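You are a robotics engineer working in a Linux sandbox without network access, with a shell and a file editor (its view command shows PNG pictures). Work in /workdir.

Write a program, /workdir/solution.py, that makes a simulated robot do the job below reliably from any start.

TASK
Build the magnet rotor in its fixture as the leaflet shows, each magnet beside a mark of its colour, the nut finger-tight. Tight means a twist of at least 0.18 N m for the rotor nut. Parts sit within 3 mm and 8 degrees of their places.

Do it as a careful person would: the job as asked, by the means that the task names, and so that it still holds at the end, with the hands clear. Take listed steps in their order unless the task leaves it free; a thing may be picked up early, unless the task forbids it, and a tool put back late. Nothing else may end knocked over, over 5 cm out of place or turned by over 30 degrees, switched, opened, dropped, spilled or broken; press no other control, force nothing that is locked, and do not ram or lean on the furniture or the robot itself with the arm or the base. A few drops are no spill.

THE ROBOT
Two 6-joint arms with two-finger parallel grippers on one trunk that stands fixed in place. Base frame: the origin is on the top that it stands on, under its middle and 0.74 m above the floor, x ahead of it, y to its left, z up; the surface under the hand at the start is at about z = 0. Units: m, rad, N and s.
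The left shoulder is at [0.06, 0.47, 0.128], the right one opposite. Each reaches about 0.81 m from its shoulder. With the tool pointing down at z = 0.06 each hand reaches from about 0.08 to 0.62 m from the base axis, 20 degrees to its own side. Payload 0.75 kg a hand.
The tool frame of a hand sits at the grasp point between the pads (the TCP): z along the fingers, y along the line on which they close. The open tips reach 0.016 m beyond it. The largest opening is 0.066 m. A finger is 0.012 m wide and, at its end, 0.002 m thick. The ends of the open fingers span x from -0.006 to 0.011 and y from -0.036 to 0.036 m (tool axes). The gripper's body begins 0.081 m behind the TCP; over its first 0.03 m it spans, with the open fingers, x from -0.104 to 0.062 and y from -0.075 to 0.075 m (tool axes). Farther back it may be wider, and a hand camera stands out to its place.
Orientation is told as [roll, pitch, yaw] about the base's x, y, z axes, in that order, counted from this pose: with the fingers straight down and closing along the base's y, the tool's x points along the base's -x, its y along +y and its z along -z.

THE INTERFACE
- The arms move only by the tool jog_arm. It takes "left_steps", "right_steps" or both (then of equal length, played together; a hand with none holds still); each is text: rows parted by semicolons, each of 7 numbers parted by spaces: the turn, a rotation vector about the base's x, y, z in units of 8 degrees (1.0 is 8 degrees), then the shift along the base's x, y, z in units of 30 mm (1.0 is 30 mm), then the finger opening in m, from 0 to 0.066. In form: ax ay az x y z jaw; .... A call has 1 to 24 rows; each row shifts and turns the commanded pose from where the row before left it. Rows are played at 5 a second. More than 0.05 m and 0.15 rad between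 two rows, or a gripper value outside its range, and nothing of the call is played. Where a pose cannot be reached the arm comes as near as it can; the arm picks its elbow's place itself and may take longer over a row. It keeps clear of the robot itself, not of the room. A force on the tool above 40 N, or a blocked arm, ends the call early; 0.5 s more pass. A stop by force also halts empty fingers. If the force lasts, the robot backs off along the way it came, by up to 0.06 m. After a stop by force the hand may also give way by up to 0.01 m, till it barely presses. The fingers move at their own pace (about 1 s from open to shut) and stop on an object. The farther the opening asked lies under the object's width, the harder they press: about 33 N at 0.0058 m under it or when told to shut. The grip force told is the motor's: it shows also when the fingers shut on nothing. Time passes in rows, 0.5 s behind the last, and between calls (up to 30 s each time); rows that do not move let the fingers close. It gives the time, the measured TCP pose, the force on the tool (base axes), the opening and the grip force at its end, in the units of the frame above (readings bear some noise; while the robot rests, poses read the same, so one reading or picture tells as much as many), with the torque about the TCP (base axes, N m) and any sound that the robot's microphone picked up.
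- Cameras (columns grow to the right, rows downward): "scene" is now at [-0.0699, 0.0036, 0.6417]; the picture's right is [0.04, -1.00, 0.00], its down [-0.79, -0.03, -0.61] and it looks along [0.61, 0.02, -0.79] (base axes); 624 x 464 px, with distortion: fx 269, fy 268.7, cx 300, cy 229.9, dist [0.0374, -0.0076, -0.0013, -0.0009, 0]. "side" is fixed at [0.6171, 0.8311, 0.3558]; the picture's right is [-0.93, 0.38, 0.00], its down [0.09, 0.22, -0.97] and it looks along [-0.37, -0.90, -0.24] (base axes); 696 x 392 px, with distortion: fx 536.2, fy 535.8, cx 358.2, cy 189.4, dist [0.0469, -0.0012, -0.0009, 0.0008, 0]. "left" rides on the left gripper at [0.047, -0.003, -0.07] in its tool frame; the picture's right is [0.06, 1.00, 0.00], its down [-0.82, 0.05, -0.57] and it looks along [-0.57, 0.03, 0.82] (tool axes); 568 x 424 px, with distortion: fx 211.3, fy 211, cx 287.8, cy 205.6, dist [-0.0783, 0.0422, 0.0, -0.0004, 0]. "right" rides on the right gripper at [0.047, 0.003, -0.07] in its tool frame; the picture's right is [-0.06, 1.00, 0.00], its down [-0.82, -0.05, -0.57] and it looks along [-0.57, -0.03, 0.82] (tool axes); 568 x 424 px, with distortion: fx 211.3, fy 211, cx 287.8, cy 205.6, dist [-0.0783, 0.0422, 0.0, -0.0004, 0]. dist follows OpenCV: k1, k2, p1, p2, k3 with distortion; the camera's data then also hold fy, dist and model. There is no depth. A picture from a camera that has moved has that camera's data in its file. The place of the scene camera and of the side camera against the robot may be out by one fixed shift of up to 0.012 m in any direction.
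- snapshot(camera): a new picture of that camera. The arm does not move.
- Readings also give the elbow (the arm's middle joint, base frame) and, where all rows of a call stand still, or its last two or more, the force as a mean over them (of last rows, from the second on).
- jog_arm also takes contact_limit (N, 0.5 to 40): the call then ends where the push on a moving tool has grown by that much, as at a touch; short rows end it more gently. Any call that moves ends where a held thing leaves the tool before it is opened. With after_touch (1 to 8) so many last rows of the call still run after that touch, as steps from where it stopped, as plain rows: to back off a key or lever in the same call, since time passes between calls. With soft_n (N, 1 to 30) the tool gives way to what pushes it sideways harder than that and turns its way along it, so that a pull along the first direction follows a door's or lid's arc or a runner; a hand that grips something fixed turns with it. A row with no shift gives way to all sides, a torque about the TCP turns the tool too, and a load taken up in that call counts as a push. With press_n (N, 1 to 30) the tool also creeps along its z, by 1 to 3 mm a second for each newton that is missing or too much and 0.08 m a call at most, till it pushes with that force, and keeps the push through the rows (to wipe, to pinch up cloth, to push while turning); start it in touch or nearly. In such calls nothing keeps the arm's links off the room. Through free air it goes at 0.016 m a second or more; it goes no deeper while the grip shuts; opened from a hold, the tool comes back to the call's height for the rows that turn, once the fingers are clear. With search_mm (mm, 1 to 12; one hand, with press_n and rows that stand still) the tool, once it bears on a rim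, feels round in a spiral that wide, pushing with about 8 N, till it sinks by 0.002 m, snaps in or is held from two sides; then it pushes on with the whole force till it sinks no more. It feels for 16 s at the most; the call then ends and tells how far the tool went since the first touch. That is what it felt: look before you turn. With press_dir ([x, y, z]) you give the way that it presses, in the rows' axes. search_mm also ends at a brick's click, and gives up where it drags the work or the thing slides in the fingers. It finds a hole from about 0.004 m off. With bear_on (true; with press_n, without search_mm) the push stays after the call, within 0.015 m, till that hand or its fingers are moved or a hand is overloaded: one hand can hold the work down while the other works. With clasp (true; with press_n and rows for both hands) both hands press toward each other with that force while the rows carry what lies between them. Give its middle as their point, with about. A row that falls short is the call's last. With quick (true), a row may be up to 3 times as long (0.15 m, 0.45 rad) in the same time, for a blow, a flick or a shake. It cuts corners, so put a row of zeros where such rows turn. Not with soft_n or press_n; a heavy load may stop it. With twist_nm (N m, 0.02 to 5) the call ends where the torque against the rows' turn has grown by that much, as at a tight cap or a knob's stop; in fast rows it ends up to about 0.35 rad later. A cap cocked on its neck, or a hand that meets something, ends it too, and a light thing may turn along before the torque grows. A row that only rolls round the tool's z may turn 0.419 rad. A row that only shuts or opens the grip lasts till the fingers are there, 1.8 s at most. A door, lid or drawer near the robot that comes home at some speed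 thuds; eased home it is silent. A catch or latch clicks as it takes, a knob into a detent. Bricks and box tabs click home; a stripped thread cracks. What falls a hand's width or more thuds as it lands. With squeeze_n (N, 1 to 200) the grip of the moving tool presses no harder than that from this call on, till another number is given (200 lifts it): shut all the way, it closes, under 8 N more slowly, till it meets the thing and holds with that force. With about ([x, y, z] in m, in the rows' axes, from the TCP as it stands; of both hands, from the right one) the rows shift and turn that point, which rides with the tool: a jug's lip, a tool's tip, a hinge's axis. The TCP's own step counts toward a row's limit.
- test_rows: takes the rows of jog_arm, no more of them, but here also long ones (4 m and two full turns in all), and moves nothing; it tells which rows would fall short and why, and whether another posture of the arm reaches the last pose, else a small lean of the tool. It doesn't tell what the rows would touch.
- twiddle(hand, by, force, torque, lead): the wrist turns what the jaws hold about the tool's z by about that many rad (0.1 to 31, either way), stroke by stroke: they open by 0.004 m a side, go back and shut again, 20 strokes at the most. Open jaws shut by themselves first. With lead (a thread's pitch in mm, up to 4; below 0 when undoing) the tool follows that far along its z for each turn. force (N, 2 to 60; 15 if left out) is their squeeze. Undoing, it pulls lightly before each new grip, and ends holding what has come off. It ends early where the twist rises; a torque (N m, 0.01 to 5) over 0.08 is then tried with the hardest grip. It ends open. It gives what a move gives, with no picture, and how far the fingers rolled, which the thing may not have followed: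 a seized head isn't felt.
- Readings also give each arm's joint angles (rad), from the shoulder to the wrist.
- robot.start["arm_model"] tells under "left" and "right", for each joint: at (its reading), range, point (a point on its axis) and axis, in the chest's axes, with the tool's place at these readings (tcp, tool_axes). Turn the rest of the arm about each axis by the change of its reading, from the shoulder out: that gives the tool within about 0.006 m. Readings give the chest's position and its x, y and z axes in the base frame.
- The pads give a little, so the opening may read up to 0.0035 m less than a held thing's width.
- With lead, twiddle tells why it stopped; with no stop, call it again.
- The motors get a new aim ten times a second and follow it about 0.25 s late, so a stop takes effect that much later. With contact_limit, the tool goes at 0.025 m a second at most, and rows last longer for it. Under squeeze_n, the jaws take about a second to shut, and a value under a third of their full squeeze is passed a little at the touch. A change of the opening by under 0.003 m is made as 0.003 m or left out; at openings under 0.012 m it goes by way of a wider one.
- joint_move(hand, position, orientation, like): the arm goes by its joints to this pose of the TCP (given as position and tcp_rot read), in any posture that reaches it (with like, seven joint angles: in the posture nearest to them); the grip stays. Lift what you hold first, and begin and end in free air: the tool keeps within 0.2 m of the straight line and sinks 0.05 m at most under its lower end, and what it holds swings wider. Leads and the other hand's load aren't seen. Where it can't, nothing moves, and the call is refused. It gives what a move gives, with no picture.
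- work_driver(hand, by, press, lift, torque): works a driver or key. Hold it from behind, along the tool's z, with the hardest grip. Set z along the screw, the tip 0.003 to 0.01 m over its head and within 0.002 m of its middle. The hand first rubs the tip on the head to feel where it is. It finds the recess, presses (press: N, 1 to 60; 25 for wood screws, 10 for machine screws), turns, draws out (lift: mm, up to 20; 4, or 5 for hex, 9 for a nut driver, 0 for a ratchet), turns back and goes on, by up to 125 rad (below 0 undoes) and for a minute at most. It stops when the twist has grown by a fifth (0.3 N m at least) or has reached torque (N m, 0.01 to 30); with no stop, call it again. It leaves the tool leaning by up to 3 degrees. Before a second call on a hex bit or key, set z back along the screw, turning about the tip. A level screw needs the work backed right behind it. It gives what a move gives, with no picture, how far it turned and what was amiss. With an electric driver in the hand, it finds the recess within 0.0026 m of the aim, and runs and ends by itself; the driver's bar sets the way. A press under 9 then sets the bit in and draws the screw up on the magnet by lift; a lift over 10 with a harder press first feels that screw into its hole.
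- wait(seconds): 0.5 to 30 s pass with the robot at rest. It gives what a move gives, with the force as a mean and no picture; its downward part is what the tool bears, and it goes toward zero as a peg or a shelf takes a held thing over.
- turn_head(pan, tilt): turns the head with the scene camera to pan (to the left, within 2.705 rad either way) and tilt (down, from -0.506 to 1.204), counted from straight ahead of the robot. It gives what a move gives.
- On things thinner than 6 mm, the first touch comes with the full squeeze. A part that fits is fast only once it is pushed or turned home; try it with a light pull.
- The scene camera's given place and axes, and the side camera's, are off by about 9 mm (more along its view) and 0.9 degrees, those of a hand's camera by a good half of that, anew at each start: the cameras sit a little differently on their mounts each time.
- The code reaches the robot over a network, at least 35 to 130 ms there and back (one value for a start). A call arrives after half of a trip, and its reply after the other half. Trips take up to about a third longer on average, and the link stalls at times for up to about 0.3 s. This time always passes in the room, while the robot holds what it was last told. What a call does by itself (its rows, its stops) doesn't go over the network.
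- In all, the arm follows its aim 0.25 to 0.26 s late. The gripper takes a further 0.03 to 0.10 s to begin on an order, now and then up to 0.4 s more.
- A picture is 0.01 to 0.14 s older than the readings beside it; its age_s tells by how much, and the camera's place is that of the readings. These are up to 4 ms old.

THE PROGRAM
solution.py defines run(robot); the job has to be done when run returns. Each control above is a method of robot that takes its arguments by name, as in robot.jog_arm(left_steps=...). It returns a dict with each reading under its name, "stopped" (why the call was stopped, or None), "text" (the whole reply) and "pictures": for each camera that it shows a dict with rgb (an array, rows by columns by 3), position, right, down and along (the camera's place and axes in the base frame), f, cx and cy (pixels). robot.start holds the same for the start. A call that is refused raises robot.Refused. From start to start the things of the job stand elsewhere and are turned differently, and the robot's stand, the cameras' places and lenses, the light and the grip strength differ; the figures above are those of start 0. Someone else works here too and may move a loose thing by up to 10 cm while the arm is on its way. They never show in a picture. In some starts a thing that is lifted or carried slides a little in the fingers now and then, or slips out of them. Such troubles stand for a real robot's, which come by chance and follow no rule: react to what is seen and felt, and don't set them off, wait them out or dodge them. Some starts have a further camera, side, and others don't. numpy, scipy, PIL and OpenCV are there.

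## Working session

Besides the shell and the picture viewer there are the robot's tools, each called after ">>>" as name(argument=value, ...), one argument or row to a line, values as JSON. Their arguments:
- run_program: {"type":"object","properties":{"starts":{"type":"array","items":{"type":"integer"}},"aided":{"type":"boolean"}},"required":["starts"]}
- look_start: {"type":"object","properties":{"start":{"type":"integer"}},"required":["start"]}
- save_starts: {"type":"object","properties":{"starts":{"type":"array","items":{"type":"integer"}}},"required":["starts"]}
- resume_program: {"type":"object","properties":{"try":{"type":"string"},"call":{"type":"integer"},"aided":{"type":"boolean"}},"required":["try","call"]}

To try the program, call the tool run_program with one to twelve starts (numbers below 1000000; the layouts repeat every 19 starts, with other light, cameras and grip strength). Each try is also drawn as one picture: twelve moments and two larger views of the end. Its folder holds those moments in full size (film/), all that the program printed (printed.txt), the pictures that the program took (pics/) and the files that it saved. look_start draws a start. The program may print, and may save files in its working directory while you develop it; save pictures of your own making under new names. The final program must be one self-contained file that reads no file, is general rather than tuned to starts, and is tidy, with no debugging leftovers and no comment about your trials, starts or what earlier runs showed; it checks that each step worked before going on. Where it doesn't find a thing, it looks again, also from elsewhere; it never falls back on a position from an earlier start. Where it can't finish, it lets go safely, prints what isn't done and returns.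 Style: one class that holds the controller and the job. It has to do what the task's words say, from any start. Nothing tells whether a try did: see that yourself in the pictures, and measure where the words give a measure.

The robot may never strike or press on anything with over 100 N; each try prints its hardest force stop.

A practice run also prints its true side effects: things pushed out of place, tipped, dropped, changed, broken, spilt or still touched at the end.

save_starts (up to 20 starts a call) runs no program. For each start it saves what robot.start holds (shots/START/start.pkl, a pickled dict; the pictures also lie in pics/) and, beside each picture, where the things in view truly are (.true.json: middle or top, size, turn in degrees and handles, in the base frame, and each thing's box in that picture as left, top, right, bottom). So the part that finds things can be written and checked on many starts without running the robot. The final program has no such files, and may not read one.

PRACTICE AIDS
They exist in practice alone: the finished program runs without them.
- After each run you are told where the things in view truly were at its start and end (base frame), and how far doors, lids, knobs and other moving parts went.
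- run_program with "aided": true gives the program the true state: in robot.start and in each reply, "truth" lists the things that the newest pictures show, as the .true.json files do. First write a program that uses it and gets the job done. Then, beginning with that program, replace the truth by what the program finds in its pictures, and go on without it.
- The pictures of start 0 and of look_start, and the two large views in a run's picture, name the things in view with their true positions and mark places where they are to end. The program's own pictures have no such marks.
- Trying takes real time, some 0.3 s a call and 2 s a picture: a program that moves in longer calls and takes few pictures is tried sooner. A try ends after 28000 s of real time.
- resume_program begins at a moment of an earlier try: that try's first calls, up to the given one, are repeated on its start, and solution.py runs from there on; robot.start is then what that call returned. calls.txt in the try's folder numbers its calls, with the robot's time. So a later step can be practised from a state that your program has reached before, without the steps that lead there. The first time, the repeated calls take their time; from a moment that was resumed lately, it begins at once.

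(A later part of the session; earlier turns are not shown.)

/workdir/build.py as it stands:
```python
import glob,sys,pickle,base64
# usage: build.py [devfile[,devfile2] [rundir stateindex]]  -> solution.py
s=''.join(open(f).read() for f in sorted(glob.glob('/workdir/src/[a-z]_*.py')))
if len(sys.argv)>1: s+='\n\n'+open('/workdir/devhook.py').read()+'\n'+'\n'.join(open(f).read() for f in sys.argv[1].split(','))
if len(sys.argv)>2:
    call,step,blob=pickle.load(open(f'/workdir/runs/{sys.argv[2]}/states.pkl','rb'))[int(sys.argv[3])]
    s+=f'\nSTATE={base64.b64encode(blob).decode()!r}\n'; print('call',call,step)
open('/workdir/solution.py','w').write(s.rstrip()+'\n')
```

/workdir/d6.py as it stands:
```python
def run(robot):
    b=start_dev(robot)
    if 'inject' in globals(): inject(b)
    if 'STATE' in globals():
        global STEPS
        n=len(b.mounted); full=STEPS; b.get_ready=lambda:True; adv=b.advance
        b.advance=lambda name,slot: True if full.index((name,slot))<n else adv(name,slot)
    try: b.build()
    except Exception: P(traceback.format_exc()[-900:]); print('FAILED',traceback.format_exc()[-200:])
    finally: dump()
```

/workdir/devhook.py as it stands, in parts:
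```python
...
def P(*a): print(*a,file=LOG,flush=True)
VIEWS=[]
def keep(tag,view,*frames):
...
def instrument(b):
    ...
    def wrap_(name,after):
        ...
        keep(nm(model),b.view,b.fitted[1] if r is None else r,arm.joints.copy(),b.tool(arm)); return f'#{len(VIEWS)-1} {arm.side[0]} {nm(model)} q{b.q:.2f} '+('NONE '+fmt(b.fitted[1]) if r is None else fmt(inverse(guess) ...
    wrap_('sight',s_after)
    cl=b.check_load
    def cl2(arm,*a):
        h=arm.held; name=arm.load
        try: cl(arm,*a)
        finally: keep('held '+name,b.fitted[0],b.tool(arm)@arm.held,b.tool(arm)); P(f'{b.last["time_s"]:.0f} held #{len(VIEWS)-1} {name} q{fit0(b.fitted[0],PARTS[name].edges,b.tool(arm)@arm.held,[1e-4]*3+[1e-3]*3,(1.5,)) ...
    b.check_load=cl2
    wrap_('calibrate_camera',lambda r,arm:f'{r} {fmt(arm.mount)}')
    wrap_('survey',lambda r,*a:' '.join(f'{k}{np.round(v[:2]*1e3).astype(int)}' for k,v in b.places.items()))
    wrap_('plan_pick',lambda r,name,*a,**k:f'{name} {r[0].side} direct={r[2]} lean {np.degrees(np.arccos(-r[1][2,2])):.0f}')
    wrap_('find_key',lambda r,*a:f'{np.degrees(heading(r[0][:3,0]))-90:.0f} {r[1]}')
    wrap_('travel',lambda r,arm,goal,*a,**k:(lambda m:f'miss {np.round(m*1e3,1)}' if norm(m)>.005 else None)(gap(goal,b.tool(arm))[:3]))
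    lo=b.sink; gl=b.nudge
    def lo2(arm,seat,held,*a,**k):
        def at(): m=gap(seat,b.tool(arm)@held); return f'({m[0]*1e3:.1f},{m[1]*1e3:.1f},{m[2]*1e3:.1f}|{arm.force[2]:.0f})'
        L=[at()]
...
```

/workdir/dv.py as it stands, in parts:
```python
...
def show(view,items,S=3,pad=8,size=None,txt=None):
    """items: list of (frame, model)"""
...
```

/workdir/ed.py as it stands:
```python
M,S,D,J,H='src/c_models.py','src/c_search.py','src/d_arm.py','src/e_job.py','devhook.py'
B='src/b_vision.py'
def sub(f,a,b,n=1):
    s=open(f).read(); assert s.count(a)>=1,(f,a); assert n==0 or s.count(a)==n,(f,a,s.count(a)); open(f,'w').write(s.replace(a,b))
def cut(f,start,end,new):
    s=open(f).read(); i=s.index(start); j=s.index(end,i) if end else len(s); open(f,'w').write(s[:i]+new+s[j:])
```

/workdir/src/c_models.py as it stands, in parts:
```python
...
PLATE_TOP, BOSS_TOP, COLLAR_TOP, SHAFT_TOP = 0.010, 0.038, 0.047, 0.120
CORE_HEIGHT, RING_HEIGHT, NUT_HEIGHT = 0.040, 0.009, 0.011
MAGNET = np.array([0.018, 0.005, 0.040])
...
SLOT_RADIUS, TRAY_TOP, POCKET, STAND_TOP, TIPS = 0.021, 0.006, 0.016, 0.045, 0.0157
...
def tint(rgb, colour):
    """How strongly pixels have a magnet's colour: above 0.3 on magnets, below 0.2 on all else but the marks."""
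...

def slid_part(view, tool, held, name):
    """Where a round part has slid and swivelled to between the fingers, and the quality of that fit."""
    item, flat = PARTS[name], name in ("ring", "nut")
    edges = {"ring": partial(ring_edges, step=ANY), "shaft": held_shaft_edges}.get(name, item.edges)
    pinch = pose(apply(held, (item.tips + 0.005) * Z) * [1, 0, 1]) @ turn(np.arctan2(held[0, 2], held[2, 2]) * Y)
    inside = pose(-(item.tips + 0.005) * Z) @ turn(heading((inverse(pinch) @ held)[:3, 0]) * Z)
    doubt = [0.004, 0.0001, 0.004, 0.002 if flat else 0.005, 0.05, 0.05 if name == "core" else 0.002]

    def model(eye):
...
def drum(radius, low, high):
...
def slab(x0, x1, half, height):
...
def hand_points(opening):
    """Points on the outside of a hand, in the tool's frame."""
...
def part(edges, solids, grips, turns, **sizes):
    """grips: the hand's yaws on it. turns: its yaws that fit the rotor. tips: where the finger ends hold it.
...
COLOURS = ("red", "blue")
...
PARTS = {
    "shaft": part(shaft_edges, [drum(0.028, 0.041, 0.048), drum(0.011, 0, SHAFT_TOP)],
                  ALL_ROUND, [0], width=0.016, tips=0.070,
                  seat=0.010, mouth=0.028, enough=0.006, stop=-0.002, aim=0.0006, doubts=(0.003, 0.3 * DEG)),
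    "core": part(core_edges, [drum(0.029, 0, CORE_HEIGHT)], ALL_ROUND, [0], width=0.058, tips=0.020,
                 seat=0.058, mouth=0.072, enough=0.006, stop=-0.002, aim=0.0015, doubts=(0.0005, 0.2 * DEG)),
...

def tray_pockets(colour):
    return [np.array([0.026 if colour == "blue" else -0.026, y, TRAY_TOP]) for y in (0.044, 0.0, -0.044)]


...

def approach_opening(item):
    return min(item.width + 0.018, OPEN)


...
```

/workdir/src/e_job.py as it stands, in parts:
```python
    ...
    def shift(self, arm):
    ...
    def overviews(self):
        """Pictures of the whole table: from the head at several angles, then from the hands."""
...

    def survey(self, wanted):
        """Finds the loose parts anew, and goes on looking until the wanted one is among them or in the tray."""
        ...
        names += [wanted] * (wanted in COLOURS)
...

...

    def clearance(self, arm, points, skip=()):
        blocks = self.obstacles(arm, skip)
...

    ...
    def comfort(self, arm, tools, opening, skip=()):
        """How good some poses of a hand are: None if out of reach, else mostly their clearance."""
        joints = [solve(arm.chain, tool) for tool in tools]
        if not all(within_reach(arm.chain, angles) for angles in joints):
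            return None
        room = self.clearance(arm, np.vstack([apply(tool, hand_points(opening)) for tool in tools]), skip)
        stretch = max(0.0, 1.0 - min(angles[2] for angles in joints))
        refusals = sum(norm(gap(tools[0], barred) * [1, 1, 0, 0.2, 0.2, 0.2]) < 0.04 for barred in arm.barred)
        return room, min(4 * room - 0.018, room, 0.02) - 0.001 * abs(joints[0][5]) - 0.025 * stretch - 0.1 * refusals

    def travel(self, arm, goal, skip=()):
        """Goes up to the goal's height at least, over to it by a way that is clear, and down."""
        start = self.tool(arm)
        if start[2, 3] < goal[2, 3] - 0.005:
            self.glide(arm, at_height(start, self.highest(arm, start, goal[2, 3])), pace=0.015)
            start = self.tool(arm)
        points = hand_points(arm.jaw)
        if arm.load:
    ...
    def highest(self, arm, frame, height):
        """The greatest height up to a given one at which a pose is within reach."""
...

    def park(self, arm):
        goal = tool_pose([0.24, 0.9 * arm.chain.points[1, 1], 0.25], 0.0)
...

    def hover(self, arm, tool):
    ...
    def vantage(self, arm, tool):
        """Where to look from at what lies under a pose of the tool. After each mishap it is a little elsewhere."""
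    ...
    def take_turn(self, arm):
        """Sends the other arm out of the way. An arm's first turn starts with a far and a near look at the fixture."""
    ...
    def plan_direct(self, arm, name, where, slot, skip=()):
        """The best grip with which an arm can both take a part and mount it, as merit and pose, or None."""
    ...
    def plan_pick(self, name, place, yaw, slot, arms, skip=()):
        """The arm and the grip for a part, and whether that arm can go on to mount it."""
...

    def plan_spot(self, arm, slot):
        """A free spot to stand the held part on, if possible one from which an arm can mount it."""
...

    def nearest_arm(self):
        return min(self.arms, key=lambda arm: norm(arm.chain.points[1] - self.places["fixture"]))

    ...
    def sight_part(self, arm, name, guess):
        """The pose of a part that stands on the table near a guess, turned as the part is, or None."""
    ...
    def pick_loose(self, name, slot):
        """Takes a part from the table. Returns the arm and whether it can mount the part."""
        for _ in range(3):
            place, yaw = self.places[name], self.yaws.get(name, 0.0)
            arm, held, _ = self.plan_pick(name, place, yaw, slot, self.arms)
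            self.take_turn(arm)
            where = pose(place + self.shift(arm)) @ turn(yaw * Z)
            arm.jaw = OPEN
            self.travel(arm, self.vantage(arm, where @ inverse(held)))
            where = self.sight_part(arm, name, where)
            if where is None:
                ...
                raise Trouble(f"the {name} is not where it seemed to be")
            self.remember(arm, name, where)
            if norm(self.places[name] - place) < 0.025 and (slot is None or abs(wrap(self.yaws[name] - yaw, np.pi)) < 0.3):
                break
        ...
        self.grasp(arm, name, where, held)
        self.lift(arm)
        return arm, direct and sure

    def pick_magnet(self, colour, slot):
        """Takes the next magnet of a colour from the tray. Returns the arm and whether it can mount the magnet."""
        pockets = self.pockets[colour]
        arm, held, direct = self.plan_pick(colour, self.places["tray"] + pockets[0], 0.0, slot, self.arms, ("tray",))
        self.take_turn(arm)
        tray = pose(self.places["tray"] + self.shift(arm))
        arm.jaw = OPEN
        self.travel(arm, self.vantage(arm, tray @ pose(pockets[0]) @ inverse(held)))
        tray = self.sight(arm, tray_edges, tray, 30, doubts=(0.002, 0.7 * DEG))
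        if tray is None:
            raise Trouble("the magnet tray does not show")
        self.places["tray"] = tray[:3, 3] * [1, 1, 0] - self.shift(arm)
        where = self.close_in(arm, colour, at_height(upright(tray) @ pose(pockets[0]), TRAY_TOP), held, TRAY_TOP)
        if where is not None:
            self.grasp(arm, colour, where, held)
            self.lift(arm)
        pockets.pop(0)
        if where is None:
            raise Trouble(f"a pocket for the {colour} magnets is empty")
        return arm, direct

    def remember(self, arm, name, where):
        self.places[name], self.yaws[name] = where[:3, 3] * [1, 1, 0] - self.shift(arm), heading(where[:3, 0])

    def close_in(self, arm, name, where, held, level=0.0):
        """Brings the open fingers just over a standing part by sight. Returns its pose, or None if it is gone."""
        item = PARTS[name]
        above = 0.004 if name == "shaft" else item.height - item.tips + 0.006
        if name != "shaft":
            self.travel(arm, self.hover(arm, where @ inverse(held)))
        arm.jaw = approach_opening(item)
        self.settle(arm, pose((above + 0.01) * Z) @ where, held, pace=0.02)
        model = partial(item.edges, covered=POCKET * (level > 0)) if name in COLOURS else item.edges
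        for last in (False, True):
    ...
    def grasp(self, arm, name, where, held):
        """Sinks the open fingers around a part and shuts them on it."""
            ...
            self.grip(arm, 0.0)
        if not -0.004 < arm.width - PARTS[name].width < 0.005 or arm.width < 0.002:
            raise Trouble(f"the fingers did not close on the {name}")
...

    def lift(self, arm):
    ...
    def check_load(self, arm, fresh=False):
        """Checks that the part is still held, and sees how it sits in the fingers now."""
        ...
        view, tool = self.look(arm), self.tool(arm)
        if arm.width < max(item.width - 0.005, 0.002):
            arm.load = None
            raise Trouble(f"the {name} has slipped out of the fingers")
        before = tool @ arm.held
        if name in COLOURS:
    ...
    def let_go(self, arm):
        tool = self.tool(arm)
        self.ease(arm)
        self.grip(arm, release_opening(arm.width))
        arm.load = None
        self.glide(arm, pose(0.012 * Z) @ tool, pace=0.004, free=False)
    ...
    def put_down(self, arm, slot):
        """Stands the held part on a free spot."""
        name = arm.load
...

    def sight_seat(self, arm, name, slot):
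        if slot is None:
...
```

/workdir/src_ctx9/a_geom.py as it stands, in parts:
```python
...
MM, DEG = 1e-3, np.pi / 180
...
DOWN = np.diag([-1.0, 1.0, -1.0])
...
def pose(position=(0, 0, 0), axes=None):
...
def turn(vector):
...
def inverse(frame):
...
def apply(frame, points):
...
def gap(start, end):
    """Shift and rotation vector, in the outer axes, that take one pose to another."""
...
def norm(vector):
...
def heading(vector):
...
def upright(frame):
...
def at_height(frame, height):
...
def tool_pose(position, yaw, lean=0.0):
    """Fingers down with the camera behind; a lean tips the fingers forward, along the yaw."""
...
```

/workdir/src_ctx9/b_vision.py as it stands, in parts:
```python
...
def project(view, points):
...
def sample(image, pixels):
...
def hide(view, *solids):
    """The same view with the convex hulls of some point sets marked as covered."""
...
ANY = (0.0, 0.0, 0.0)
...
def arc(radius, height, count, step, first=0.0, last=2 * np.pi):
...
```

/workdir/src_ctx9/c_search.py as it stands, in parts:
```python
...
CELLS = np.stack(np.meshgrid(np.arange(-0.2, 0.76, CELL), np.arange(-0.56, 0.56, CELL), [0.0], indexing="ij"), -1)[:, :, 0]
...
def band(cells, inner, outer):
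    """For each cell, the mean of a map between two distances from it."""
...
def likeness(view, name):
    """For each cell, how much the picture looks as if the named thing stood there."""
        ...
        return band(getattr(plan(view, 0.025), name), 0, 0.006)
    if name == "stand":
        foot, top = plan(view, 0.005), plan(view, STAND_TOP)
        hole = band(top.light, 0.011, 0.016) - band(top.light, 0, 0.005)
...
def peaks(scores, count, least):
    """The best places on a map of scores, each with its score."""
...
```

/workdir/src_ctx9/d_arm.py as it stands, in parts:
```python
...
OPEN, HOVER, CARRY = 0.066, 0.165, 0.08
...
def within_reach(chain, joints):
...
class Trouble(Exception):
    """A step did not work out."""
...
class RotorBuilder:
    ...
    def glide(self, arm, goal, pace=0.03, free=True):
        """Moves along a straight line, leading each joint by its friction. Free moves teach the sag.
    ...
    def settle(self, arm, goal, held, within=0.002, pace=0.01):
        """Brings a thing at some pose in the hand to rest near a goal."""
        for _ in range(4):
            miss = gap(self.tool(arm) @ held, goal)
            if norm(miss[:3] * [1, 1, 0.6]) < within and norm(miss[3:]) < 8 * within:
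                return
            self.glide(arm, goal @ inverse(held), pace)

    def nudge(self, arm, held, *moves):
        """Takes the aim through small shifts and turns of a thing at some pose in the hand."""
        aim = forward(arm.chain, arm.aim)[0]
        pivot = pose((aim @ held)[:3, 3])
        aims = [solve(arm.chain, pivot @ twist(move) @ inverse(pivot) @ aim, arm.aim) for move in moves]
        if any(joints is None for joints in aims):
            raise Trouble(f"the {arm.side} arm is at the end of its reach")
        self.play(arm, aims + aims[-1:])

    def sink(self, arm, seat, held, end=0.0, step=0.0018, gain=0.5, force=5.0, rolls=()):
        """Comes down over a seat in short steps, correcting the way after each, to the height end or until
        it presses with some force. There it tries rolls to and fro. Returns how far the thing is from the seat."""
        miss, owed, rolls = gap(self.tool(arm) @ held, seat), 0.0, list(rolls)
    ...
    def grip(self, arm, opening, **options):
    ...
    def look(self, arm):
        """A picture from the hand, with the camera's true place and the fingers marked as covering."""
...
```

View /workdir/v/a.png

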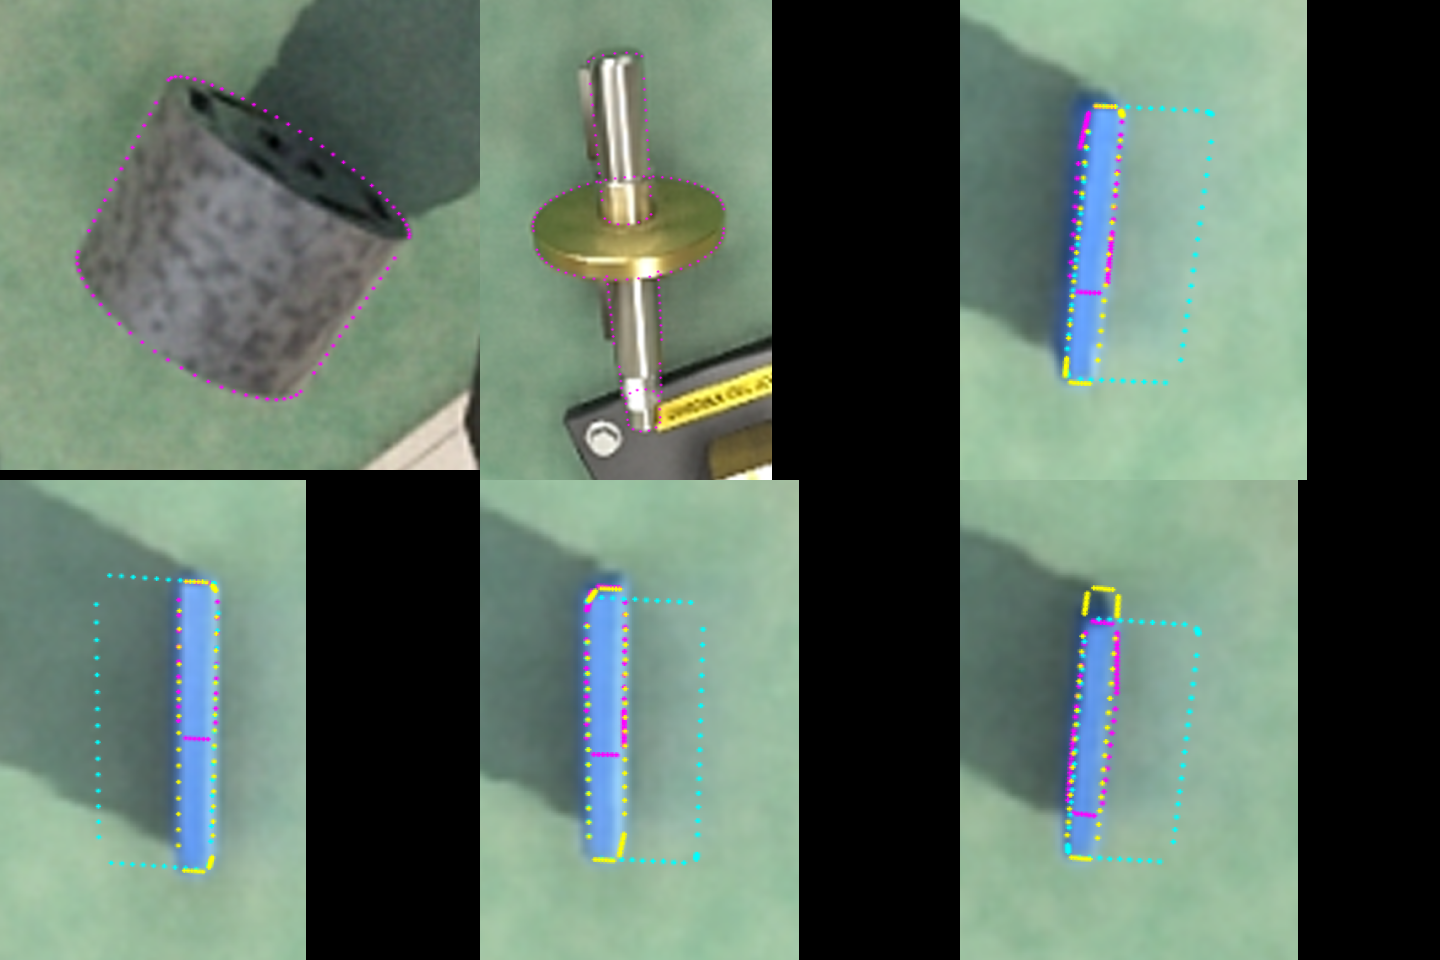

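```bash
cd /workdir && python - <<'E'
from ed import *
sub(M,'''def tray_pockets(colour):''','''def toppled(tilt, roll, height, middle):
    """How a part may lie: with its top toward +x, and a point of its axis at some height over the origin."""
    return pose(height * Z) @ turn(tilt * DEG * Y) @ turn(roll * DEG * Z) @ pose(-middle * Z)


# For parts that can fall over: their outline, how they may come to rest, and where along its axis and with which
# lean a hand takes one, so that the opposite lean stands it up.
FALLS = {
    "shaft": SimpleNamespace(edges=fallen_shaft_edges, rests=[toppled(107, 0, 0.028, 0.044)], pinch=0.078, lean=45 * DEG),
    "core": SimpleNamespace(edges=partial(drum_edges, radius=0.029, low=0.0, high=CORE_HEIGHT),
                            rests=[toppled(90, 0, 0.029, 0.02)], pinch=0.021, lean=50 * DEG),
    **{colour: SimpleNamespace(edges=PARTS[colour].edges, pinch=0.033, lean=45 * DEG,
                               rests=[np.eye(4), toppled(90, 90, 0.0025, 0.02), toppled(90, 0, 0.009, 0.02)])
       for colour in COLOURS},
}


def find_fallen(view, name, place):
    """The pose of a part that lies near a place, or None where it stands or does not show."""
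    fall, angles = FALLS[name], np.radians(range(0, 360 if name == "shaft" else 180, 15))
    fits = [locate(view, fall.edges, pose(place) @ turn(angle * Z) @ rest, 45) for rest, angle in product(fall.rests, angles)]
    if name in COLOURS:
        fits = [(seen, coloured_area(view, seen, name)) for seen, quality in fits if quality > 0.6]
    seen, quality = max(fits, key=lambda result: result[1], default=(None, 0.0))
    return seen if quality > 0.6 and seen[2, 2] < 0.7 else None


def end_for_end(name, where):
    return where @ pose(PARTS[name].height * Z) @ turn(np.pi * X)


def fallen_grip(name, where, along, yaw, lean):
    """The pose in the hand of a lying part that is pinched somewhere along its axis, the fingers just off the table."""
    tool = tool_pose(apply(where, along * Z), heading(-where[:3, 2]) + yaw, lean) @ pose([-0.004, 0, -0.01])
    floor = apply(where, np.vstack(PARTS[name].solids))[:, 2].min()
    return inverse(pose(max(floor + 0.0005 - apply(tool, hand_points(0.0))[:, 2].min(), 0.0) * Z) @ tool) @ where


def resting(name, held):
    """How a held part is set down: upright, unless it was taken lying and from above."""
    if held[2, 2] < -0.3:
        return np.eye(4)
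    lying = pose(axes=DOWN) @ held
    points = apply(lying, np.vstack(PARTS[name].solids))
    return pose(-np.r_[points[:, :2].mean(0), points[:, 2].min()]) @ lying


def grip_width(name, held):
    return MAGNET[np.abs(held[1, :3]).argmax()] if name in COLOURS else PARTS[name].width


def tray_pockets(colour):''')
sub(M,'''def slid_part(view, tool, held, name):''','''def coloured_area(view, magnet, colour):
    """By how many pixels those of a magnet's colour outnumber the others within its outline."""
    hull = cv2.convexHull(np.round(16 * project(view, apply(magnet, PARTS[colour].solids[0]))).astype(np.int32))
    inside = cv2.fillConvexPoly(np.zeros(view.image.shape[:2], np.uint8), hull, 1, shift=4)
    return np.sign(tint(view.image[inside > 0], colour) - 0.15).sum()


def shows_marks(view, core):
    """Whether the face that is taken for the core's top bears the coloured marks."""
    rgb = sample(view.image, project(view, apply(core, arc(0.0147, CORE_HEIGHT, 60, ANY)[None, :, :3])))
    return np.mean(np.maximum(tint(rgb, "red"), tint(rgb, "blue")) > 0.15) > 0.15


def slid_part(view, tool, held, name):''')

# search
sub(S,'''    if name == "stand":
        foot, top''','''    if name == "anything":
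        top = plan(view, 0.025)
        return band(top.thing, 0, 0.018) - band(top.thing, 0.06, 0.07)
    if name == "stand":
        foot, top''')

cut(J,'''    def survey(self, wanted):''','''    def clearance(self''','''    def off_places(self, *names, margin=0.0):
        """Which cells of the table lie outside the footprints of some things, as far as their places are known."""
        halves = {"fixture": (0.04, 0.05), "tray": (0.045, 0.065)}
        return np.all([(np.abs(CELLS - self.places[name])[..., :2] - margin > halves.get(name, 0.02)).any(-1)
                       for name in names if name in self.places], 0)

    def prospects(self, view, name, fallen):
        """The likeliest places of a part on the bench. A fallen one may be whatever is not accounted for."""
        if name in COLOURS:
            tray = np.vstack([slab(-0.04, 0.04, 0.052, z) for z in (0.015, 0.05)]) + self.places["tray"]
            homes = [drum(0.035, 0.05, 0.1) + self.places["fixture"]] + [tray] * bool(self.pockets[name])
            scores = likeness(hide(view, *homes), name)
        else:
            scores = likeness(view, name) * self.off_places("fixture", "tray", "stand")
            if fallen:
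                others = self.off_places(*set(self.places) - {name}, margin=0.02)
                scores = np.maximum(scores, 0.55 * likeness(view, "anything") * others)
        around = CELLS - self.places["fixture"]
        scores = scores * (self.leaflet > 0) * (norm(around) < 0.5) * (around[..., 0] < 0.34)
        for (x, y, _), radius in [((0, 0, 0), 0.06)] + [(arm.chain.points[1], 0.11) for arm in self.arms]:
            scores[np.hypot(np.maximum(CELLS[..., 0] - x, 0), CELLS[..., 1] - y) < radius] = 0
        for other, place in self.wrong:
            scores[norm(CELLS - place) < 0.02 * (other == name)] *= 0.6
        return peaks(scores, 3, 0.33)

    def survey(self, wanted):
        """Finds the loose parts anew, and goes on looking until the wanted one is among them or in the tray."""
        names = [name for name in ("shaft", "core", "ring", "nut") if name not in self.mounted]
        names += [wanted] * (wanted in COLOURS)
        for view in self.overviews():
            sought = names + ["stand"] * ("stand" not in self.places)
            options = [self.prospects(view, name, name == wanted and name in FALLS and self.mishaps) + [(None, 0.0)]
                       for name in sought]
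            apart = (choice for choice in product(*options)
                     if all(a is None or b is None or norm(a - b) > 0.033 for (a, _), (b, _) in combinations(choice, 2)))
            for name, (place, _) in zip(sought, max(apart, key=lambda choice: sum(score for _, score in choice))):
                self.places.pop(name, None)
                if place is not None:
                    self.places[name] = place
            if wanted in self.places or self.pockets.get(wanted):
                return
        self.wrong = []
        if wanted in COLOURS:
            self.pockets[wanted] = tray_pockets(wanted)
        raise Trouble(f"the {wanted} is not in sight")

    def obstacles(self, arm, skip):
        """Upright blocks as x, y, half length, half width, rounding and top."""
        shapes = {"fixture": [(0, 0, 0.05, 0.06, 0.001, 0.012), (0, 0, 0, 0, 0.026, BOSS_TOP)],
                  "tray": [(0, 0, 0.048, 0.066, 0.004, 0.007)],
                  "stand": [(0, 0, 0.03, 0.03, 0.005, 0.007), (0, 0, 0, 0, 0.024, STAND_TOP)]}
        shapes.update({name: [(0, 0, 0, 0, item.radius + 0.005, item.height)] for name, item in PARTS.items()})
        for colour in COLOURS:
            shapes["tray"] += [(x, y, 0.005, 0.011, 0.003, TRAY_TOP + POCKET) for x, y, _ in tray_pockets(colour)]
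            shapes["tray"] += [(x, y, 0.005, 0.009, 0.003, 0.047) for x, y, _ in self.pockets[colour]]
        blocks = [(0, 0, 0, 0, 0.045, 0.09), (-0.015, 0, 0, 0, 0.02, 0.7)]
        blocks += [(*other.chain.points[1, :2], 0, 0, 0.085, 0.2) for other in self.arms]
        for name, place in self.places.items():
            if name not in skip:
                blocks += list(np.r_[(place + self.shift(arm))[:2], 0, 0, 0, 0] + shapes[name])
        for name in set(self.mounted) - set(skip):
            blocks += [(*arm.errors[12:14], 0, 0, norm(solid[0, :2]), PARTS[name].seat + solid[:, 2].max())
                       for solid in PARTS[name].solids]
        return np.array(blocks)

''')
sub(J,'''        if not all(within_reach(arm.chain, angles) for angles in joints):
            return None
        room''','''        if not all(within_reach(arm.chain, angles) for angles in joints):
            return None
        if tools[0][2, 2] > -0.8 and min(angles[4] for angles in joints) < 0.35:  # a straight wrist flips over
            return None
        room''')
cut(J,'''    def plan_spot(self, arm, slot):''','''    def nearest_arm''','''    def plan_rescue(self, arm, name, ends):
        """How to take a lying part, of which any of some ends may become the top: its pose, and the grip's place,
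        yaw and lean. A leaning grip can stand it up; one from above can only move it. None if there is no grip."""
        fall, options = FALLS[name], []
        ways = [(fall.pinch, 0.0, fall.lean), (fall.pinch, 0.0, 0.0), (fall.pinch, np.pi, 0.0)]
        for where, way in product(ends, ways + [(0.02, np.pi / 2, 0.0)] * (name in COLOURS)):
            held = fallen_grip(name, where, *way)
            tools = [pose(height * Z) @ where @ inverse(held) for height in (0.003, 0.06, 0.11)]
            rating = self.comfort(arm, tools, grip_width(name, held) + 0.012, (name,))
            if rating and rating[0] > (0.004 if way[2] else -0.005) and rating[1] > -0.07:
                options.append((rating[1] + way[2], where, way))
        return max(options, key=lambda option: option[0])[1:] if options else None

    def plan_spot(self, arm, slot):
        """A free spot for the held part, if possible one where an arm can take it to mount it, or to stand it up."""
        name, now, rest = arm.load, self.tool(arm) @ arm.held, resting(arm.load, arm.held)
        middle, radius = self.places["fixture"], norm(apply(rest, np.vstack(PARTS[name].solids))[:, :2]).max()
        spots = [np.array([x, y, 0.0]) for x in np.arange(0.06, 0.46, 0.02) for y in np.arange(-0.36, 0.37, 0.02)]
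        rooms = [self.clearance(arm, (spot + self.shift(arm))[None] + 0.003 * Z, (name,)) - radius for spot in spots]
        spans = [max(norm((spot - other.chain.points[1])[:2]) for other in (arm, self.nearest_arm())) for spot in spots]
        order = np.argsort([-min(room, 0.05) + 0.1 * norm(spot - middle) + 0.5 * max(span - 0.49, 0)
                            for spot, room, span in zip(spots, rooms, spans)])

        def handy(where):
            if rest[2, 2] < 0.5:
                plan = self.plan_rescue(arm, name, [where])
                return plan and plan[1][2]
            return any(self.plan_direct(other, name, pose(self.shift(other) - self.shift(arm)) @ where, slot)
                       for other in self.arms)

        usable = []
        for spot in (spots[index] for index in order if rooms[index] > 0.015 and spans[index] < 0.55):
            for yaw in np.radians([0, 60, -60, 120, -120, 180]):
                where = pose(spot + self.shift(arm)) @ turn((heading(now[:3, 0]) + yaw) * Z) @ rest
                tools = [pose(height * Z) @ where @ inverse(arm.held) for height in (0.0, CARRY)]
                rating = self.comfort(arm, tools, approach_opening(grip_width(name, arm.held)), (name,))
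                if rating and rating[0] > 0.008 and rating[1] > -0.05:
                    usable.append(where)
                    if handy(where):
                        return where
        if not usable:
            raise Trouble(f"there is no free spot for the {name}")
        return usable[0]

''')
sub(M,'''def approach_opening(item):
    return min(item.width + 0.018, OPEN)''','''def approach_opening(width):
    return min(width + 0.018, OPEN)''')
sub(J,'approach_opening(item)','approach_opening(item.width)',0)
cut(J,'''        for _ in range(3):
            place, yaw = self.places[name]''','''            self.remember(arm, name, where)
            if norm''','''        for _ in range(4):
            place, yaw = self.places[name], self.yaws.get(name, 0.0)
            arm, held, _ = self.plan_pick(name, place, yaw, slot, self.arms)
            self.take_turn(arm)
            guess = pose(place + self.shift(arm)) @ turn(yaw * Z)
            arm.jaw = OPEN
            self.wrong.append((name, self.places.pop(name)))  # until it shows there
            self.travel(arm, self.vantage(arm, guess @ inverse(held)))
            where, fallen = self.sight_part(arm, name, guess), None
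            if name in FALLS and (where is None or (name in COLOURS and self.mishaps)):
                fallen = find_fallen(self.view, name, guess[:3, 3])
            if where is None and fallen is None:
                raise Trouble(f"the {name} is not where it seemed to be")
            self.wrong.pop()
            if fallen is not None:
                self.rescue(arm, name, fallen, slot)
                return None
''')
sub(J,'''        for _ in range(4):
            place, yaw = self.places[name]''','''        for _ in range(3):
            place, yaw = self.places[name]''')
sub(J,'''        """Takes a part from the table. Returns the arm and whether it can mount the part."""''','''        """Takes a part from the table, or only stands it up. Returns the arm if that can mount the part."""''')
sub(J,'''        self.lift(arm)
        return arm, direct and sure
''','''        self.lift(arm)
        return arm if direct and sure else None
''')
sub(J,'''Returns the arm and whether it can mount the magnet."""''','''Returns the arm if that can mount the magnet."""''')
sub(J,'''            self.lift(arm)
        pockets.pop(0)
        if where is None:
            raise Trouble(f"a pocket for the {colour} magnets is empty")
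        return arm, direct
''','''            self.lift(arm)
            self.rise(arm, CARRY + 0.045)  # from lower down it might drop back in
        pockets.pop(0)
        if where is None:
            raise Trouble(f"a pocket for the {colour} magnets is empty")
        return arm if direct else None

    def rescue(self, arm, name, where, slot):
        """Stands a fallen part up again. Where it lies badly for that, it is first laid down elsewhere."""
        either_end = name != "shaft"
        for _ in range(4):
            plan = self.plan_rescue(arm, name, [where] + [end_for_end(name, where)] * either_end)
            if plan is None:
                break
            where, way = plan
            held, leaning = fallen_grip(name, where, *way), way[2] > 0
            arm.jaw = min(grip_width(name, held) + 0.012, OPEN)
            self.travel(arm, self.hover(arm, where @ inverse(held)))
            for above in (0.06, 0.04):
                self.settle(arm, pose(above * Z) @ where, held, pace=0.02)
                self.view = self.look(arm)
                where, quality = locate(self.view, FALLS[name].edges, where, 25)
                if quality < 0.45:
                    raise Trouble(f"the fallen {name} is no longer where it was")
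                held = fallen_grip(name, where, *way)
            if name == "core" and leaning and not shows_marks(self.view, where):
                where, either_end = end_for_end(name, where), False
                continue
            self.grasp(arm, name, where, held)
            self.lift(arm)
            where = self.put_down(arm, slot)
            if leaning:
                return
        self.wrong.append((name, where[:3, 3] * [1, 1, 0] - self.shift(arm)))
        raise Trouble(f"the fallen {name} cannot be stood up")
''')
sub(J,'''        if not -0.004 < arm.width - PARTS[name].width < 0.005''','''        if not -0.004 < arm.width - grip_width(name, held) < 0.005''')
sub(J,'''        if arm.width < max(item.width - 0.005, 0.002):
            arm.load = None
            raise Trouble(f"the {name} has slipped out of the fingers")
''','''        if arm.width < max(grip_width(name, arm.held) - 0.005, 0.002):
            arm.load = None
            raise Trouble(f"the {name} has slipped out of the fingers")
        if arm.held[2, 2] > -0.8:  # taken lying
            return
''')
sub(J,'''        if start[2, 3] < goal[2, 3] - 0.005:
            self.glide(arm, at_height(start, self.highest(arm, start, goal[2, 3])), pace=0.015)
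            start = self.tool(arm)
''','''        if start[2, 3] < goal[2, 3] - 0.005:
            self.rise(arm, goal[2, 3])
            start = self.tool(arm)
''')
sub(J,'''    def park(self, arm):''','''    def rise(self, arm, height, pace=0.015, **options):
        tool = self.tool(arm)
        self.glide(arm, at_height(tool, self.highest(arm, tool, height)), pace, **options)

    def park(self, arm):''')
sub(J,'''            tool = self.tool(arm)
            if tool[2, 3] < HOVER - 0.015 or arm.load or arm.adrift:
                self.glide(arm, at_height(tool, self.highest(arm, tool, HOVER + 0.025)), pace=0.008, free=False)
''','''            if self.tool(arm)[2, 3] < HOVER - 0.015 or arm.load or arm.adrift:
                self.rise(arm, HOVER + 0.025, 0.008, free=False)
''')
cut(J,'''        """Stands the held part on a free spot."""''','''    def sight_seat''','''        """Sets the held part down on a free spot. Returns its pose there."""
        where = self.plan_spot(arm, slot)
        self.travel(arm, pose(CARRY * Z) @ where @ inverse(arm.held))
        self.check_load(arm)
        self.settle(arm, pose(0.02 * Z) @ where, arm.held, 0.003, 0.015)
        self.check_load(arm)
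        self.glide(arm, pose(0.009 * Z) @ where @ inverse(arm.held), pace=0.003)
        self.sink(arm, where, arm.held, -0.018, gain=0.2)
        where = at_height(self.tool(arm) @ arm.held, where[2, 3])
        self.remember(arm, arm.load, upright(where))
        self.let_go(arm)
        self.post = None
        return where

''')
sub(J,'''        for _ in range(3):
            if slot is None or (self.mishaps and name not in self.places):
                self.survey(name)
            arm, direct = self.pick_loose(name, slot) if name in self.places else self.pick_magnet(name, slot)
            if direct:
                return arm
            self.put_down(arm, slot)
''','''        for _ in range(4):
            if slot is None or (name not in self.places and (self.mishaps or not self.pockets[name])):
                self.survey(name)
            arm = self.pick_loose(name, slot) if name in self.places else self.pick_magnet(name, slot)
            if arm:
                return arm
            for arm in self.arms:
                if arm.load:
                    self.put_down(arm, slot)
''')
s=open(H).read()
s=s.replace("    wrap_('calibrate_camera'","""    global find_fallen
    ff0=find_fallen
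    def ff2(view,name,place):
        r=ff0(view,name,place); keep('fallen '+name,view,pose(place) if r is None else r,None,None); P(f'{b.last["time_s"]:.0f} find_fallen #{len(VIEWS)-1}',name,None if r is None else f'{np.round(r[:3,3]*1e3)} z{np.round(r[:3,2],2)} y{np.round(r[:3,1],2)}'); return r
    find_fallen=ff2
    rs=b.rescue
    def rs2(arm,name,where,slot):
        global locate
        l1=locate; pr=b.plan_rescue
        def l2(view,model,guess,span):
            r=l1(view,model,guess,span); keep('fallen '+name,view,r[0],arm.joints.copy(),b.tool(arm)); P(f'{b.last["time_s"]:.0f} near #{len(VIEWS)-1} q{r[1]:.2f} {np.round(gap(guess,r[0])[:3]*1e3,1)} {np.round(gap(guess,r[0])[3:]/DEG,1)} z{np.round(r[0][:3,2],2)} floor {apply(r[0],np.vstack(PARTS[name].solids))[:,2].min()*1e3:.1f} lean {np.degrees(np.arccos(-b.tool(arm)[2,2])):.0f} j{np.round(arm.joints,2)}'); return r
        locate=l2
        try: return rs(arm,name,where,slot)
        finally: locate=l1
    b.rescue=rs2
    wrap_('grasp',lambda r,arm,name,*a:f'w{arm.width*1e3:.1f}' if arm.held[2,2]>-.8 else None)
    wrap_('calibrate_camera'""",1)
open(H,'w').write(s)
E
cat d12.py; python lint.py; grep -n "=====" runs/046_start98/log.txt runs/046_start96/log.txt | head -20; python build.py d6.py,d12.py 046_start98 3
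```

```text
def inject(b):
    def truth(tag):
        T=b.robot.snapshot(camera='scene')['truth']; T=T['things'] if isinstance(T,dict) else T
        print(tag,[(t['name'][-5:],t['yaw']) for t in T if t['name'][-3:] in('ore','aft','nut','ing')],b.post[0].twist,round(b.post[0].joints[5]/DEG,1))
    c=b.centre_rotor
    def c2(arm): truth('tight'); c(arm); truth('centred')
    b.centre_rotor=c2
unused local smooth in slide
unused local corners in oblong
unused local flat in fixture_edges
unused local end in magnet_height
unused local corners in finger_solids
unused local ys in slab
unused local pivot in nudge
unused local sight in calibrate_camera
unused local place in obstacles
unused local aside in travel
unused local middle in plan_spot
unused local T0 in instrument
unused local depth in instrument
undefined STATE in start_dev
undefined inject in run
unused globals ['magnet_edges', 'run']
unknown attrs set() unused {'build', '__init__'}
runs/046_start98/log.txt:3:===== shaft None [0]
runs/046_start98/log.txt:40:===== core None [2]
runs/046_start98/log.txt:52:===== core None [3]
runs/046_start98/log.txt:57:===== core None [4]
runs/046_start98/log.txt:62:===== core None [5]
runs/046_start98/log.txt:67:===== core None [6]
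runs/046_start98/log.txt:72:===== core None [7]
runs/046_start98/log.txt:77:===== core None [8]
runs/046_start98/log.txt:84:===== core None [9]
runs/046_start98/log.txt:89:===== core None [10]
runs/046_start98/log.txt:94:===== core None [11]
runs/046_start98/log.txt:111:===== core None [12]
runs/046_start98/log.txt:122:===== core None [13]
runs/046_start96/log.txt:3:===== shaft None [0]
runs/046_start96/log.txt:35:===== shaft None [1]
runs/046_start96/log.txt:38:===== core None [2]
runs/046_start96/log.txt:59:===== red 1 [4]
runs/046_start96/log.txt:79:===== red 3 [6]
runs/046_start96/log.txt:97:===== red 5 [8]
runs/046_start96/log.txt:115:===== blue 0 [10]
call 113 ('core', None)
```

```bash
cd /workdir && cat > d15.py <<'E'
def truth(b,tag,name):
    T=b.robot.snapshot(camera='scene')['truth']; T=T['things'] if isinstance(T,dict) else T
    P('   TRUTH',tag,[(np.round(np.array(t['centre'])*1e3).astype(int).tolist(),t['yaw'],t['tilt']) for t in T if name in t['name'] and (t['centre'][2]<.07)])
def inject(b):
    lg=b.let_go
    def lg2(arm):
        name=arm.load; odd=name and arm.held[2,2]>-.8
        if odd: truth(b,'held; believed z '+str(np.round((b.tool(arm)@arm.held)[:3,2],3)),name)
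        lg(arm)
        if odd: truth(b,'released',name)
    b.let_go=lg2
    adv=b.advance
    def adv2(name,slot):
        if len(b.mounted)>=globals().get('UPTO',99): return True
        return adv(name,slot)
    b.advance=adv2
E
echo "UPTO=2" > dx.py; python build.py d6.py,d15.py,dx.py 046_start98 3
```

```text
call 113 ('core', None)
```

>>> resume_program(
  try="046_start98",
  call=113,
  aided=true,
)

```text
start 98: the program ran to its end; ended at 394 s after 188 calls; force stops 0; side effects: none; picture: runs/047_start98/film.png
truly, at the start (base frame, m): collared shaft middle [0.278, 0.014, 0.06], turned -176.0 degrees; rotor core middle [0.345, 0.145, 0.02], turned -2.0 degrees; red magnet middle [0.149, -0.066, 0.026], turned -90.0 degrees; blue magnet middle [0.201, -0.066, 0.026], turned -90.0 degrees; red magnet middle [0.149, -0.11, 0.026], turned -90.0 degrees; blue magnet middle [0.201, -0.11, 0.026], turned -90.0 degrees; red magnet middle [0.149, -0.154, 0.026], turned -90.0 degrees; blue magnet middle [0.201, -0.154, 0.026], turned -90.0 degrees; balance ring middle [0.324, 0.336, 0.005], turned 130.0 degrees; rotor nut middle [0.345, -0.031, 0.006], turned -144.0 degrees; leaflet middle [0.535, 0.112, 0.133], turned -95.0 degrees
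truly, at the end (base frame, m): collared shaft middle [0.21, 0.1, 0.07], turned -90.0 degrees; rotor core middle [0.21, 0.1, 0.078], turned -90.0 degrees; red magnet middle [0.149, -0.066, 0.026], turned -90.0 degrees; blue magnet middle [0.201, -0.066, 0.026], turned -90.0 degrees; red magnet middle [0.149, -0.11, 0.026], turned -90.0 degrees; blue magnet middle [0.201, -0.11, 0.026], turned -90.0 degrees; red magnet middle [0.149, -0.154, 0.026], turned -90.0 degrees; blue magnet middle [0.201, -0.154, 0.026], turned -90.0 degrees; balance ring middle [0.324, 0.336, 0.005], turned 130.0 degrees; rotor nut middle [0.345, -0.031, 0.006], turned -144.0 degrees; leaflet middle [0.535, 0.112, 0.133], turned -95.0 degrees
Not done: fitting the red magnet, red magnet, red magnet, blue magnet, blue magnet, blue magnet, ring, nut.
```

```bash
cd /workdir && cut -c1-260 runs/047_start98/log.txt
```

```text
===== core None [0]
159 survey fixture[210  74] tray[ 168 -134] stand[194 240] core[342  84] ring[316 298] nut[338 -56]
159 plan_pick core left direct=True lean 0
166 sight #0 l core_edges q0.31 NONE [363.1 120.4  -6.8] [   1.4    1.3 -168.4]
166 find_fallen #1 core [367.  98.  28.] z[-0.17  0.98  0.01] y[-0.98 -0.17  0.  ]
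181 near #2 q0.98 [-0.6  1.8  1.5] [-0.6 -0.1  0.8] z[-0.19  0.98 -0.  ] floor 0.6 lean 50 j[ 0.62  0.16  2.09  1.31  0.59 -1.81]
182 near #3 q0.82 [-0.4 -0.3 -0.4] [ 0.5  0.1 -0.1] z[-0.19  0.98  0.01] floor 0.2 lean 50 j[ 0.62  0.2   2.12  1.42  0.56 -1.92]
189 near #4 q0.88 [ 0.4 -0.9  0.3] [-0.4 -0.1 -0.4] z[ 0.18 -0.98 -0.  ] floor 0.8 lean 0 j[ 0.87  0.43  1.4   0.02  1.31 -0.52]
191 near #5 q0.91 [-0.2 -0.2  0.2] [0.  0.  0.1] z[ 0.18 -0.98 -0.  ] floor 0.9 lean 0 j[ 0.87  0.46  1.43  0.03  1.26 -0.53]
198 sink None (-0.0,-0.2,40.4|5) (0.9,0.4,36.1|4) (1.0,0.4,32.3|3) (0.6,0.7,28.5|4) (0.6,0.6,24.0|4) (0.8,0.4,19.8|4) (0.6,0.4,15.9|5) (0.0,0.8,11.7|5) (0.5,0.3,7.8|4) F5 e1.48
202 sink None (0.5,0.3,7.8|4) (0.4,0.4,6.1|4) (-0.1,-0.2,4.3|4) (-0.2,-0.7,2.6|5) (-1.0,0.3,-0.1|4) F5 e1.49
204 grasp w57.3
206 held #6 core q0.15 w57.3 [0. 0. 0.] [0. 0. 0.]
218 held #7 core q0.00 w57.3 [0. 0. 0.] [0. 0. 0.]
221 held #8 core q0.00 w57.3 [0. 0. 0.] [0. 0. 0.]
229 sink core (-0.2,-0.8,9.0|-0) (0.1,-0.8,7.4|-0) (0.2,-1.0,6.4|-0) (0.5,-0.3,4.0|0) (0.4,-0.5,2.0|1) (0.4,0.2,0.0|-1) (0.4,0.4,-0.6|5) (0.4,0.2,-0.6|11) F11 e2.07
   TRUTH held; believed z [-0.633  0.774 -0.003] [([58, 123, 29], -140.0, 90)]
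   TRUTH released [([56, 124, 29], -140.0, 90)]
236 put_down {'ring': array([316., 298.]), 'nut': array([338., -56.]), 'core': array([73., 85.])}
244 travel miss [-0.1 -1.1  7.7]
247 near #9 q0.98 [-0.7  1.8 -0.9] [0.3 0.3 0.3] z[-0.64  0.77  0.  ] floor -0.8 lean 50 j[ 2.   -0.12  2.44 -1.21  0.82  2.02]
248 near #10 q0.73 [-0.3 -0.  -0.2] [ 0.   0.  -0.1] z[-0.64  0.77  0.01] floor -1.0 lean 50 j[ 2.01 -0.05  2.47 -1.3   0.79  2.14]
256 sink None (-0.1,0.5,39.0|4) (0.3,0.0,34.2|4) (-0.2,-0.4,29.7|5) (-0.3,-0.9,25.9|4) (-0.4,-0.2,21.7|2) (-0.4,-0.8,17.9|3) (-0.4,-0.7,14.1|5) (-0.1,-0.7,10.6|4) (0.4,0.7,7.4|5) F5 e2.50
260 sink None (0.4,0.7,7.4|5) (0.2,0.6,4.2|3) (0.1,0.2,2.4|4) (-0.1,0.2,0.6|4) (-0.0,0.1,-0.6|4) F4 e2.50
261 grasp w57.3
263 held #11 core q0.14 w57.3 [0. 0. 0.] [0. 0. 0.]
273 held #12 core q0.13 w57.3 [0. 0. 0.] [0. 0. 0.]
275 held #13 core q0.24 w57.3 [0. 0. 0.] [0. 0. 0.]
284 sink core (0.1,-0.9,9.3|-0) (0.2,-0.9,7.7|-0) (-0.1,-1.4,5.4|0) (0.3,-1.0,4.4|-0) (0.3,-0.4,2.7|-1) (0.1,-0.5,0.6|0) (0.3,-0.3,-0.4|0) (0.2,-0.7,-0.6|2) (0.5,-1.3,-0.8|9) F10 e2.47
   TRUTH held; believed z [-0.011  0.004  1.   ] [([78, 101, 20], -10.0, 1)]
   TRUTH released [([77, 104, 20], -10.0, 0)]
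291 put_down {'ring': array([316., 298.]), 'nut': array([338., -56.]), 'core': array([80., 79.])}
307 survey fixture[210  74] tray[ 168 -134] stand[194 240] core[76 80] ring[316 298] nut[338 -56]
307 plan_pick core left direct=True lean 0
316 sight #14 l core_edges q1.00 [-1.6 -0.7  2.2] [-0.2  0.1  1. ]
316 plan_pick core left direct=True lean 0
324 sight #15 l core_edges q0.97 [ 2.2 -0.7  0. ] [-0.   0.   0.1]
325 sight #16 l core_edges q0.97 [-0.6 -0.1  0.1] [-0.1 -0.  -0. ]
330 sink None (-1.3,0.6,25.7|4) (-1.1,-0.2,22.3|4) (-0.3,0.2,18.2|4) (0.4,0.0,14.6|4) (0.0,0.8,10.4|4) (-0.0,0.1,6.7|5) F6 e1.98
334 sink None (-0.0,0.1,6.7|5) (-0.0,0.0,5.5|4) (0.5,-0.2,3.5|4) (0.2,-0.6,0.9|5) (-0.0,0.0,0.1|4) F5 e1.99
338 held #17 core q0.84 w57.3 [-0.4  0.2 -0.1] [ 0.1 -0.1  0.1]
346 held #18 core q0.96 w57.3 [-0.   0.   0.1] [ 0. -0.  0.]
346 sight #19 l rotor_edges1() q0.99 [-0.2  0.2  0.1] [ 0.1  0.  -0. ]
347 held #20 core q0.95 w57.3 [ 0. -0. -0.] [-0. -0.  0.]
347 sight #21 l rotor_edges1() q1.00 [-0.2 -0.1  0. ] [0.3 0.1 0.1]
354 sink core (0.4,-0.7,81.0|-2) (0.1,0.7,79.0|-3) (0.1,0.1,78.4|-3) (0.6,-0.1,77.4|-4) (0.6,0.6,76.3|-3) (1.2,-0.2,76.3|-2) (1.1,-0.1,75.3|-2) (0.2,0.5,73.5|-1) F11 e1.59
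359 sink core (0.2,0.5,73.5|-1) (-0.7,-0.1,71.5|-2) (-0.7,0.4,69.9|-2) (-0.6,-0.2,69.1|-2) (-0.9,-0.3,67.2|-2) (-0.3,0.1,66.3|-2) F8 e1.61
378 sink core (-0.3,0.1,66.3|-2) (-0.7,0.5,61.9|-1) (-0.0,0.8,59.0|-1) (-0.0,0.4,56.9|-0) (0.1,0.5,54.6|-0) (0.1,0.2,50.6|-1) (0.1,0.5,47.1|0) (0.2,0.1,43.0|1) (0.1,0.7,39.3|-0) (0.1,0.6,35.1|-0) (-0.0,0.7,31.8|2) (0.5,0.5,27.6|2) (0.3,0.6,23.8|1) (0.3,0.9,19.
===== core None [1]
386 sight #22 l rotor_edges11 q0.92 [-0.6 -0.1  0. ] [-0.  -0.2  0.4]
386 sight_fitted core h -1.7
```

```bash
cd /workdir && echo "UPTO=8" > dx.py; python build.py d6.py,d15.py,dx.py 046_start91 12;  python build.py d6.py,d15.py,dx.py 046_start96 11
```

```text
call 450 ('blue', 0)
call 296 ('blue', 0)
```

>>> resume_program(
  try="046_start96",
  call=296,
  aided=true,
)

```text
start 96: the program ran to its end; ended at 722 s after 266 calls; force stops 0; side effects: none; picture: runs/048_start96/film.png
truly, at the start (base frame, m): collared shaft middle [0.179, 0.198, 0.066], turned -153.0 degrees; rotor core middle [-0.075, 0.245, 0.02], turned 172.0 degrees; red magnet middle [0.099, -0.116, 0.026], turned -90.0 degrees; blue magnet middle [0.151, -0.116, 0.026], turned -90.0 degrees; red magnet middle [0.099, -0.16, 0.026], turned -90.0 degrees; blue magnet middle [0.151, -0.16, 0.026], turned -90.0 degrees; red magnet middle [0.099, -0.204, 0.026], turned -90.0 degrees; blue magnet middle [0.151, -0.204, 0.026], turned -90.0 degrees; balance ring middle [0.29, 0.099, 0.005], turned -122.0 degrees; rotor nut middle [0.109, -0.056, 0.006], turned -108.0 degrees; leaflet middle [0.501, -0.052, 0.133], turned -99.0 degrees
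truly, at the end (base frame, m): collared shaft middle [0.16, 0.05, 0.07], turned -90.0 degrees; rotor core middle [0.16, 0.05, 0.078], turned -89.0 degrees; red magnet middle [0.171, 0.068, 0.078], turned -119.0 degrees; blue magnet middle [0.15, 0.032, 0.078], turned 61.0 degrees; red magnet middle [0.139, 0.049, 0.078], turned 0.0 degrees; blue magnet middle [0.181, 0.05, 0.078], turned -179.0 degrees; red magnet middle [0.171, 0.032, 0.078], turned -59.0 degrees; blue magnet middle [0.149, 0.068, 0.078], turned 121.0 degrees; balance ring middle [0.29, 0.099, 0.005], turned -122.0 degrees; rotor nut middle [0.109, -0.056, 0.006], turned -108.0 degrees
Not done: fitting the ring, nut.
```

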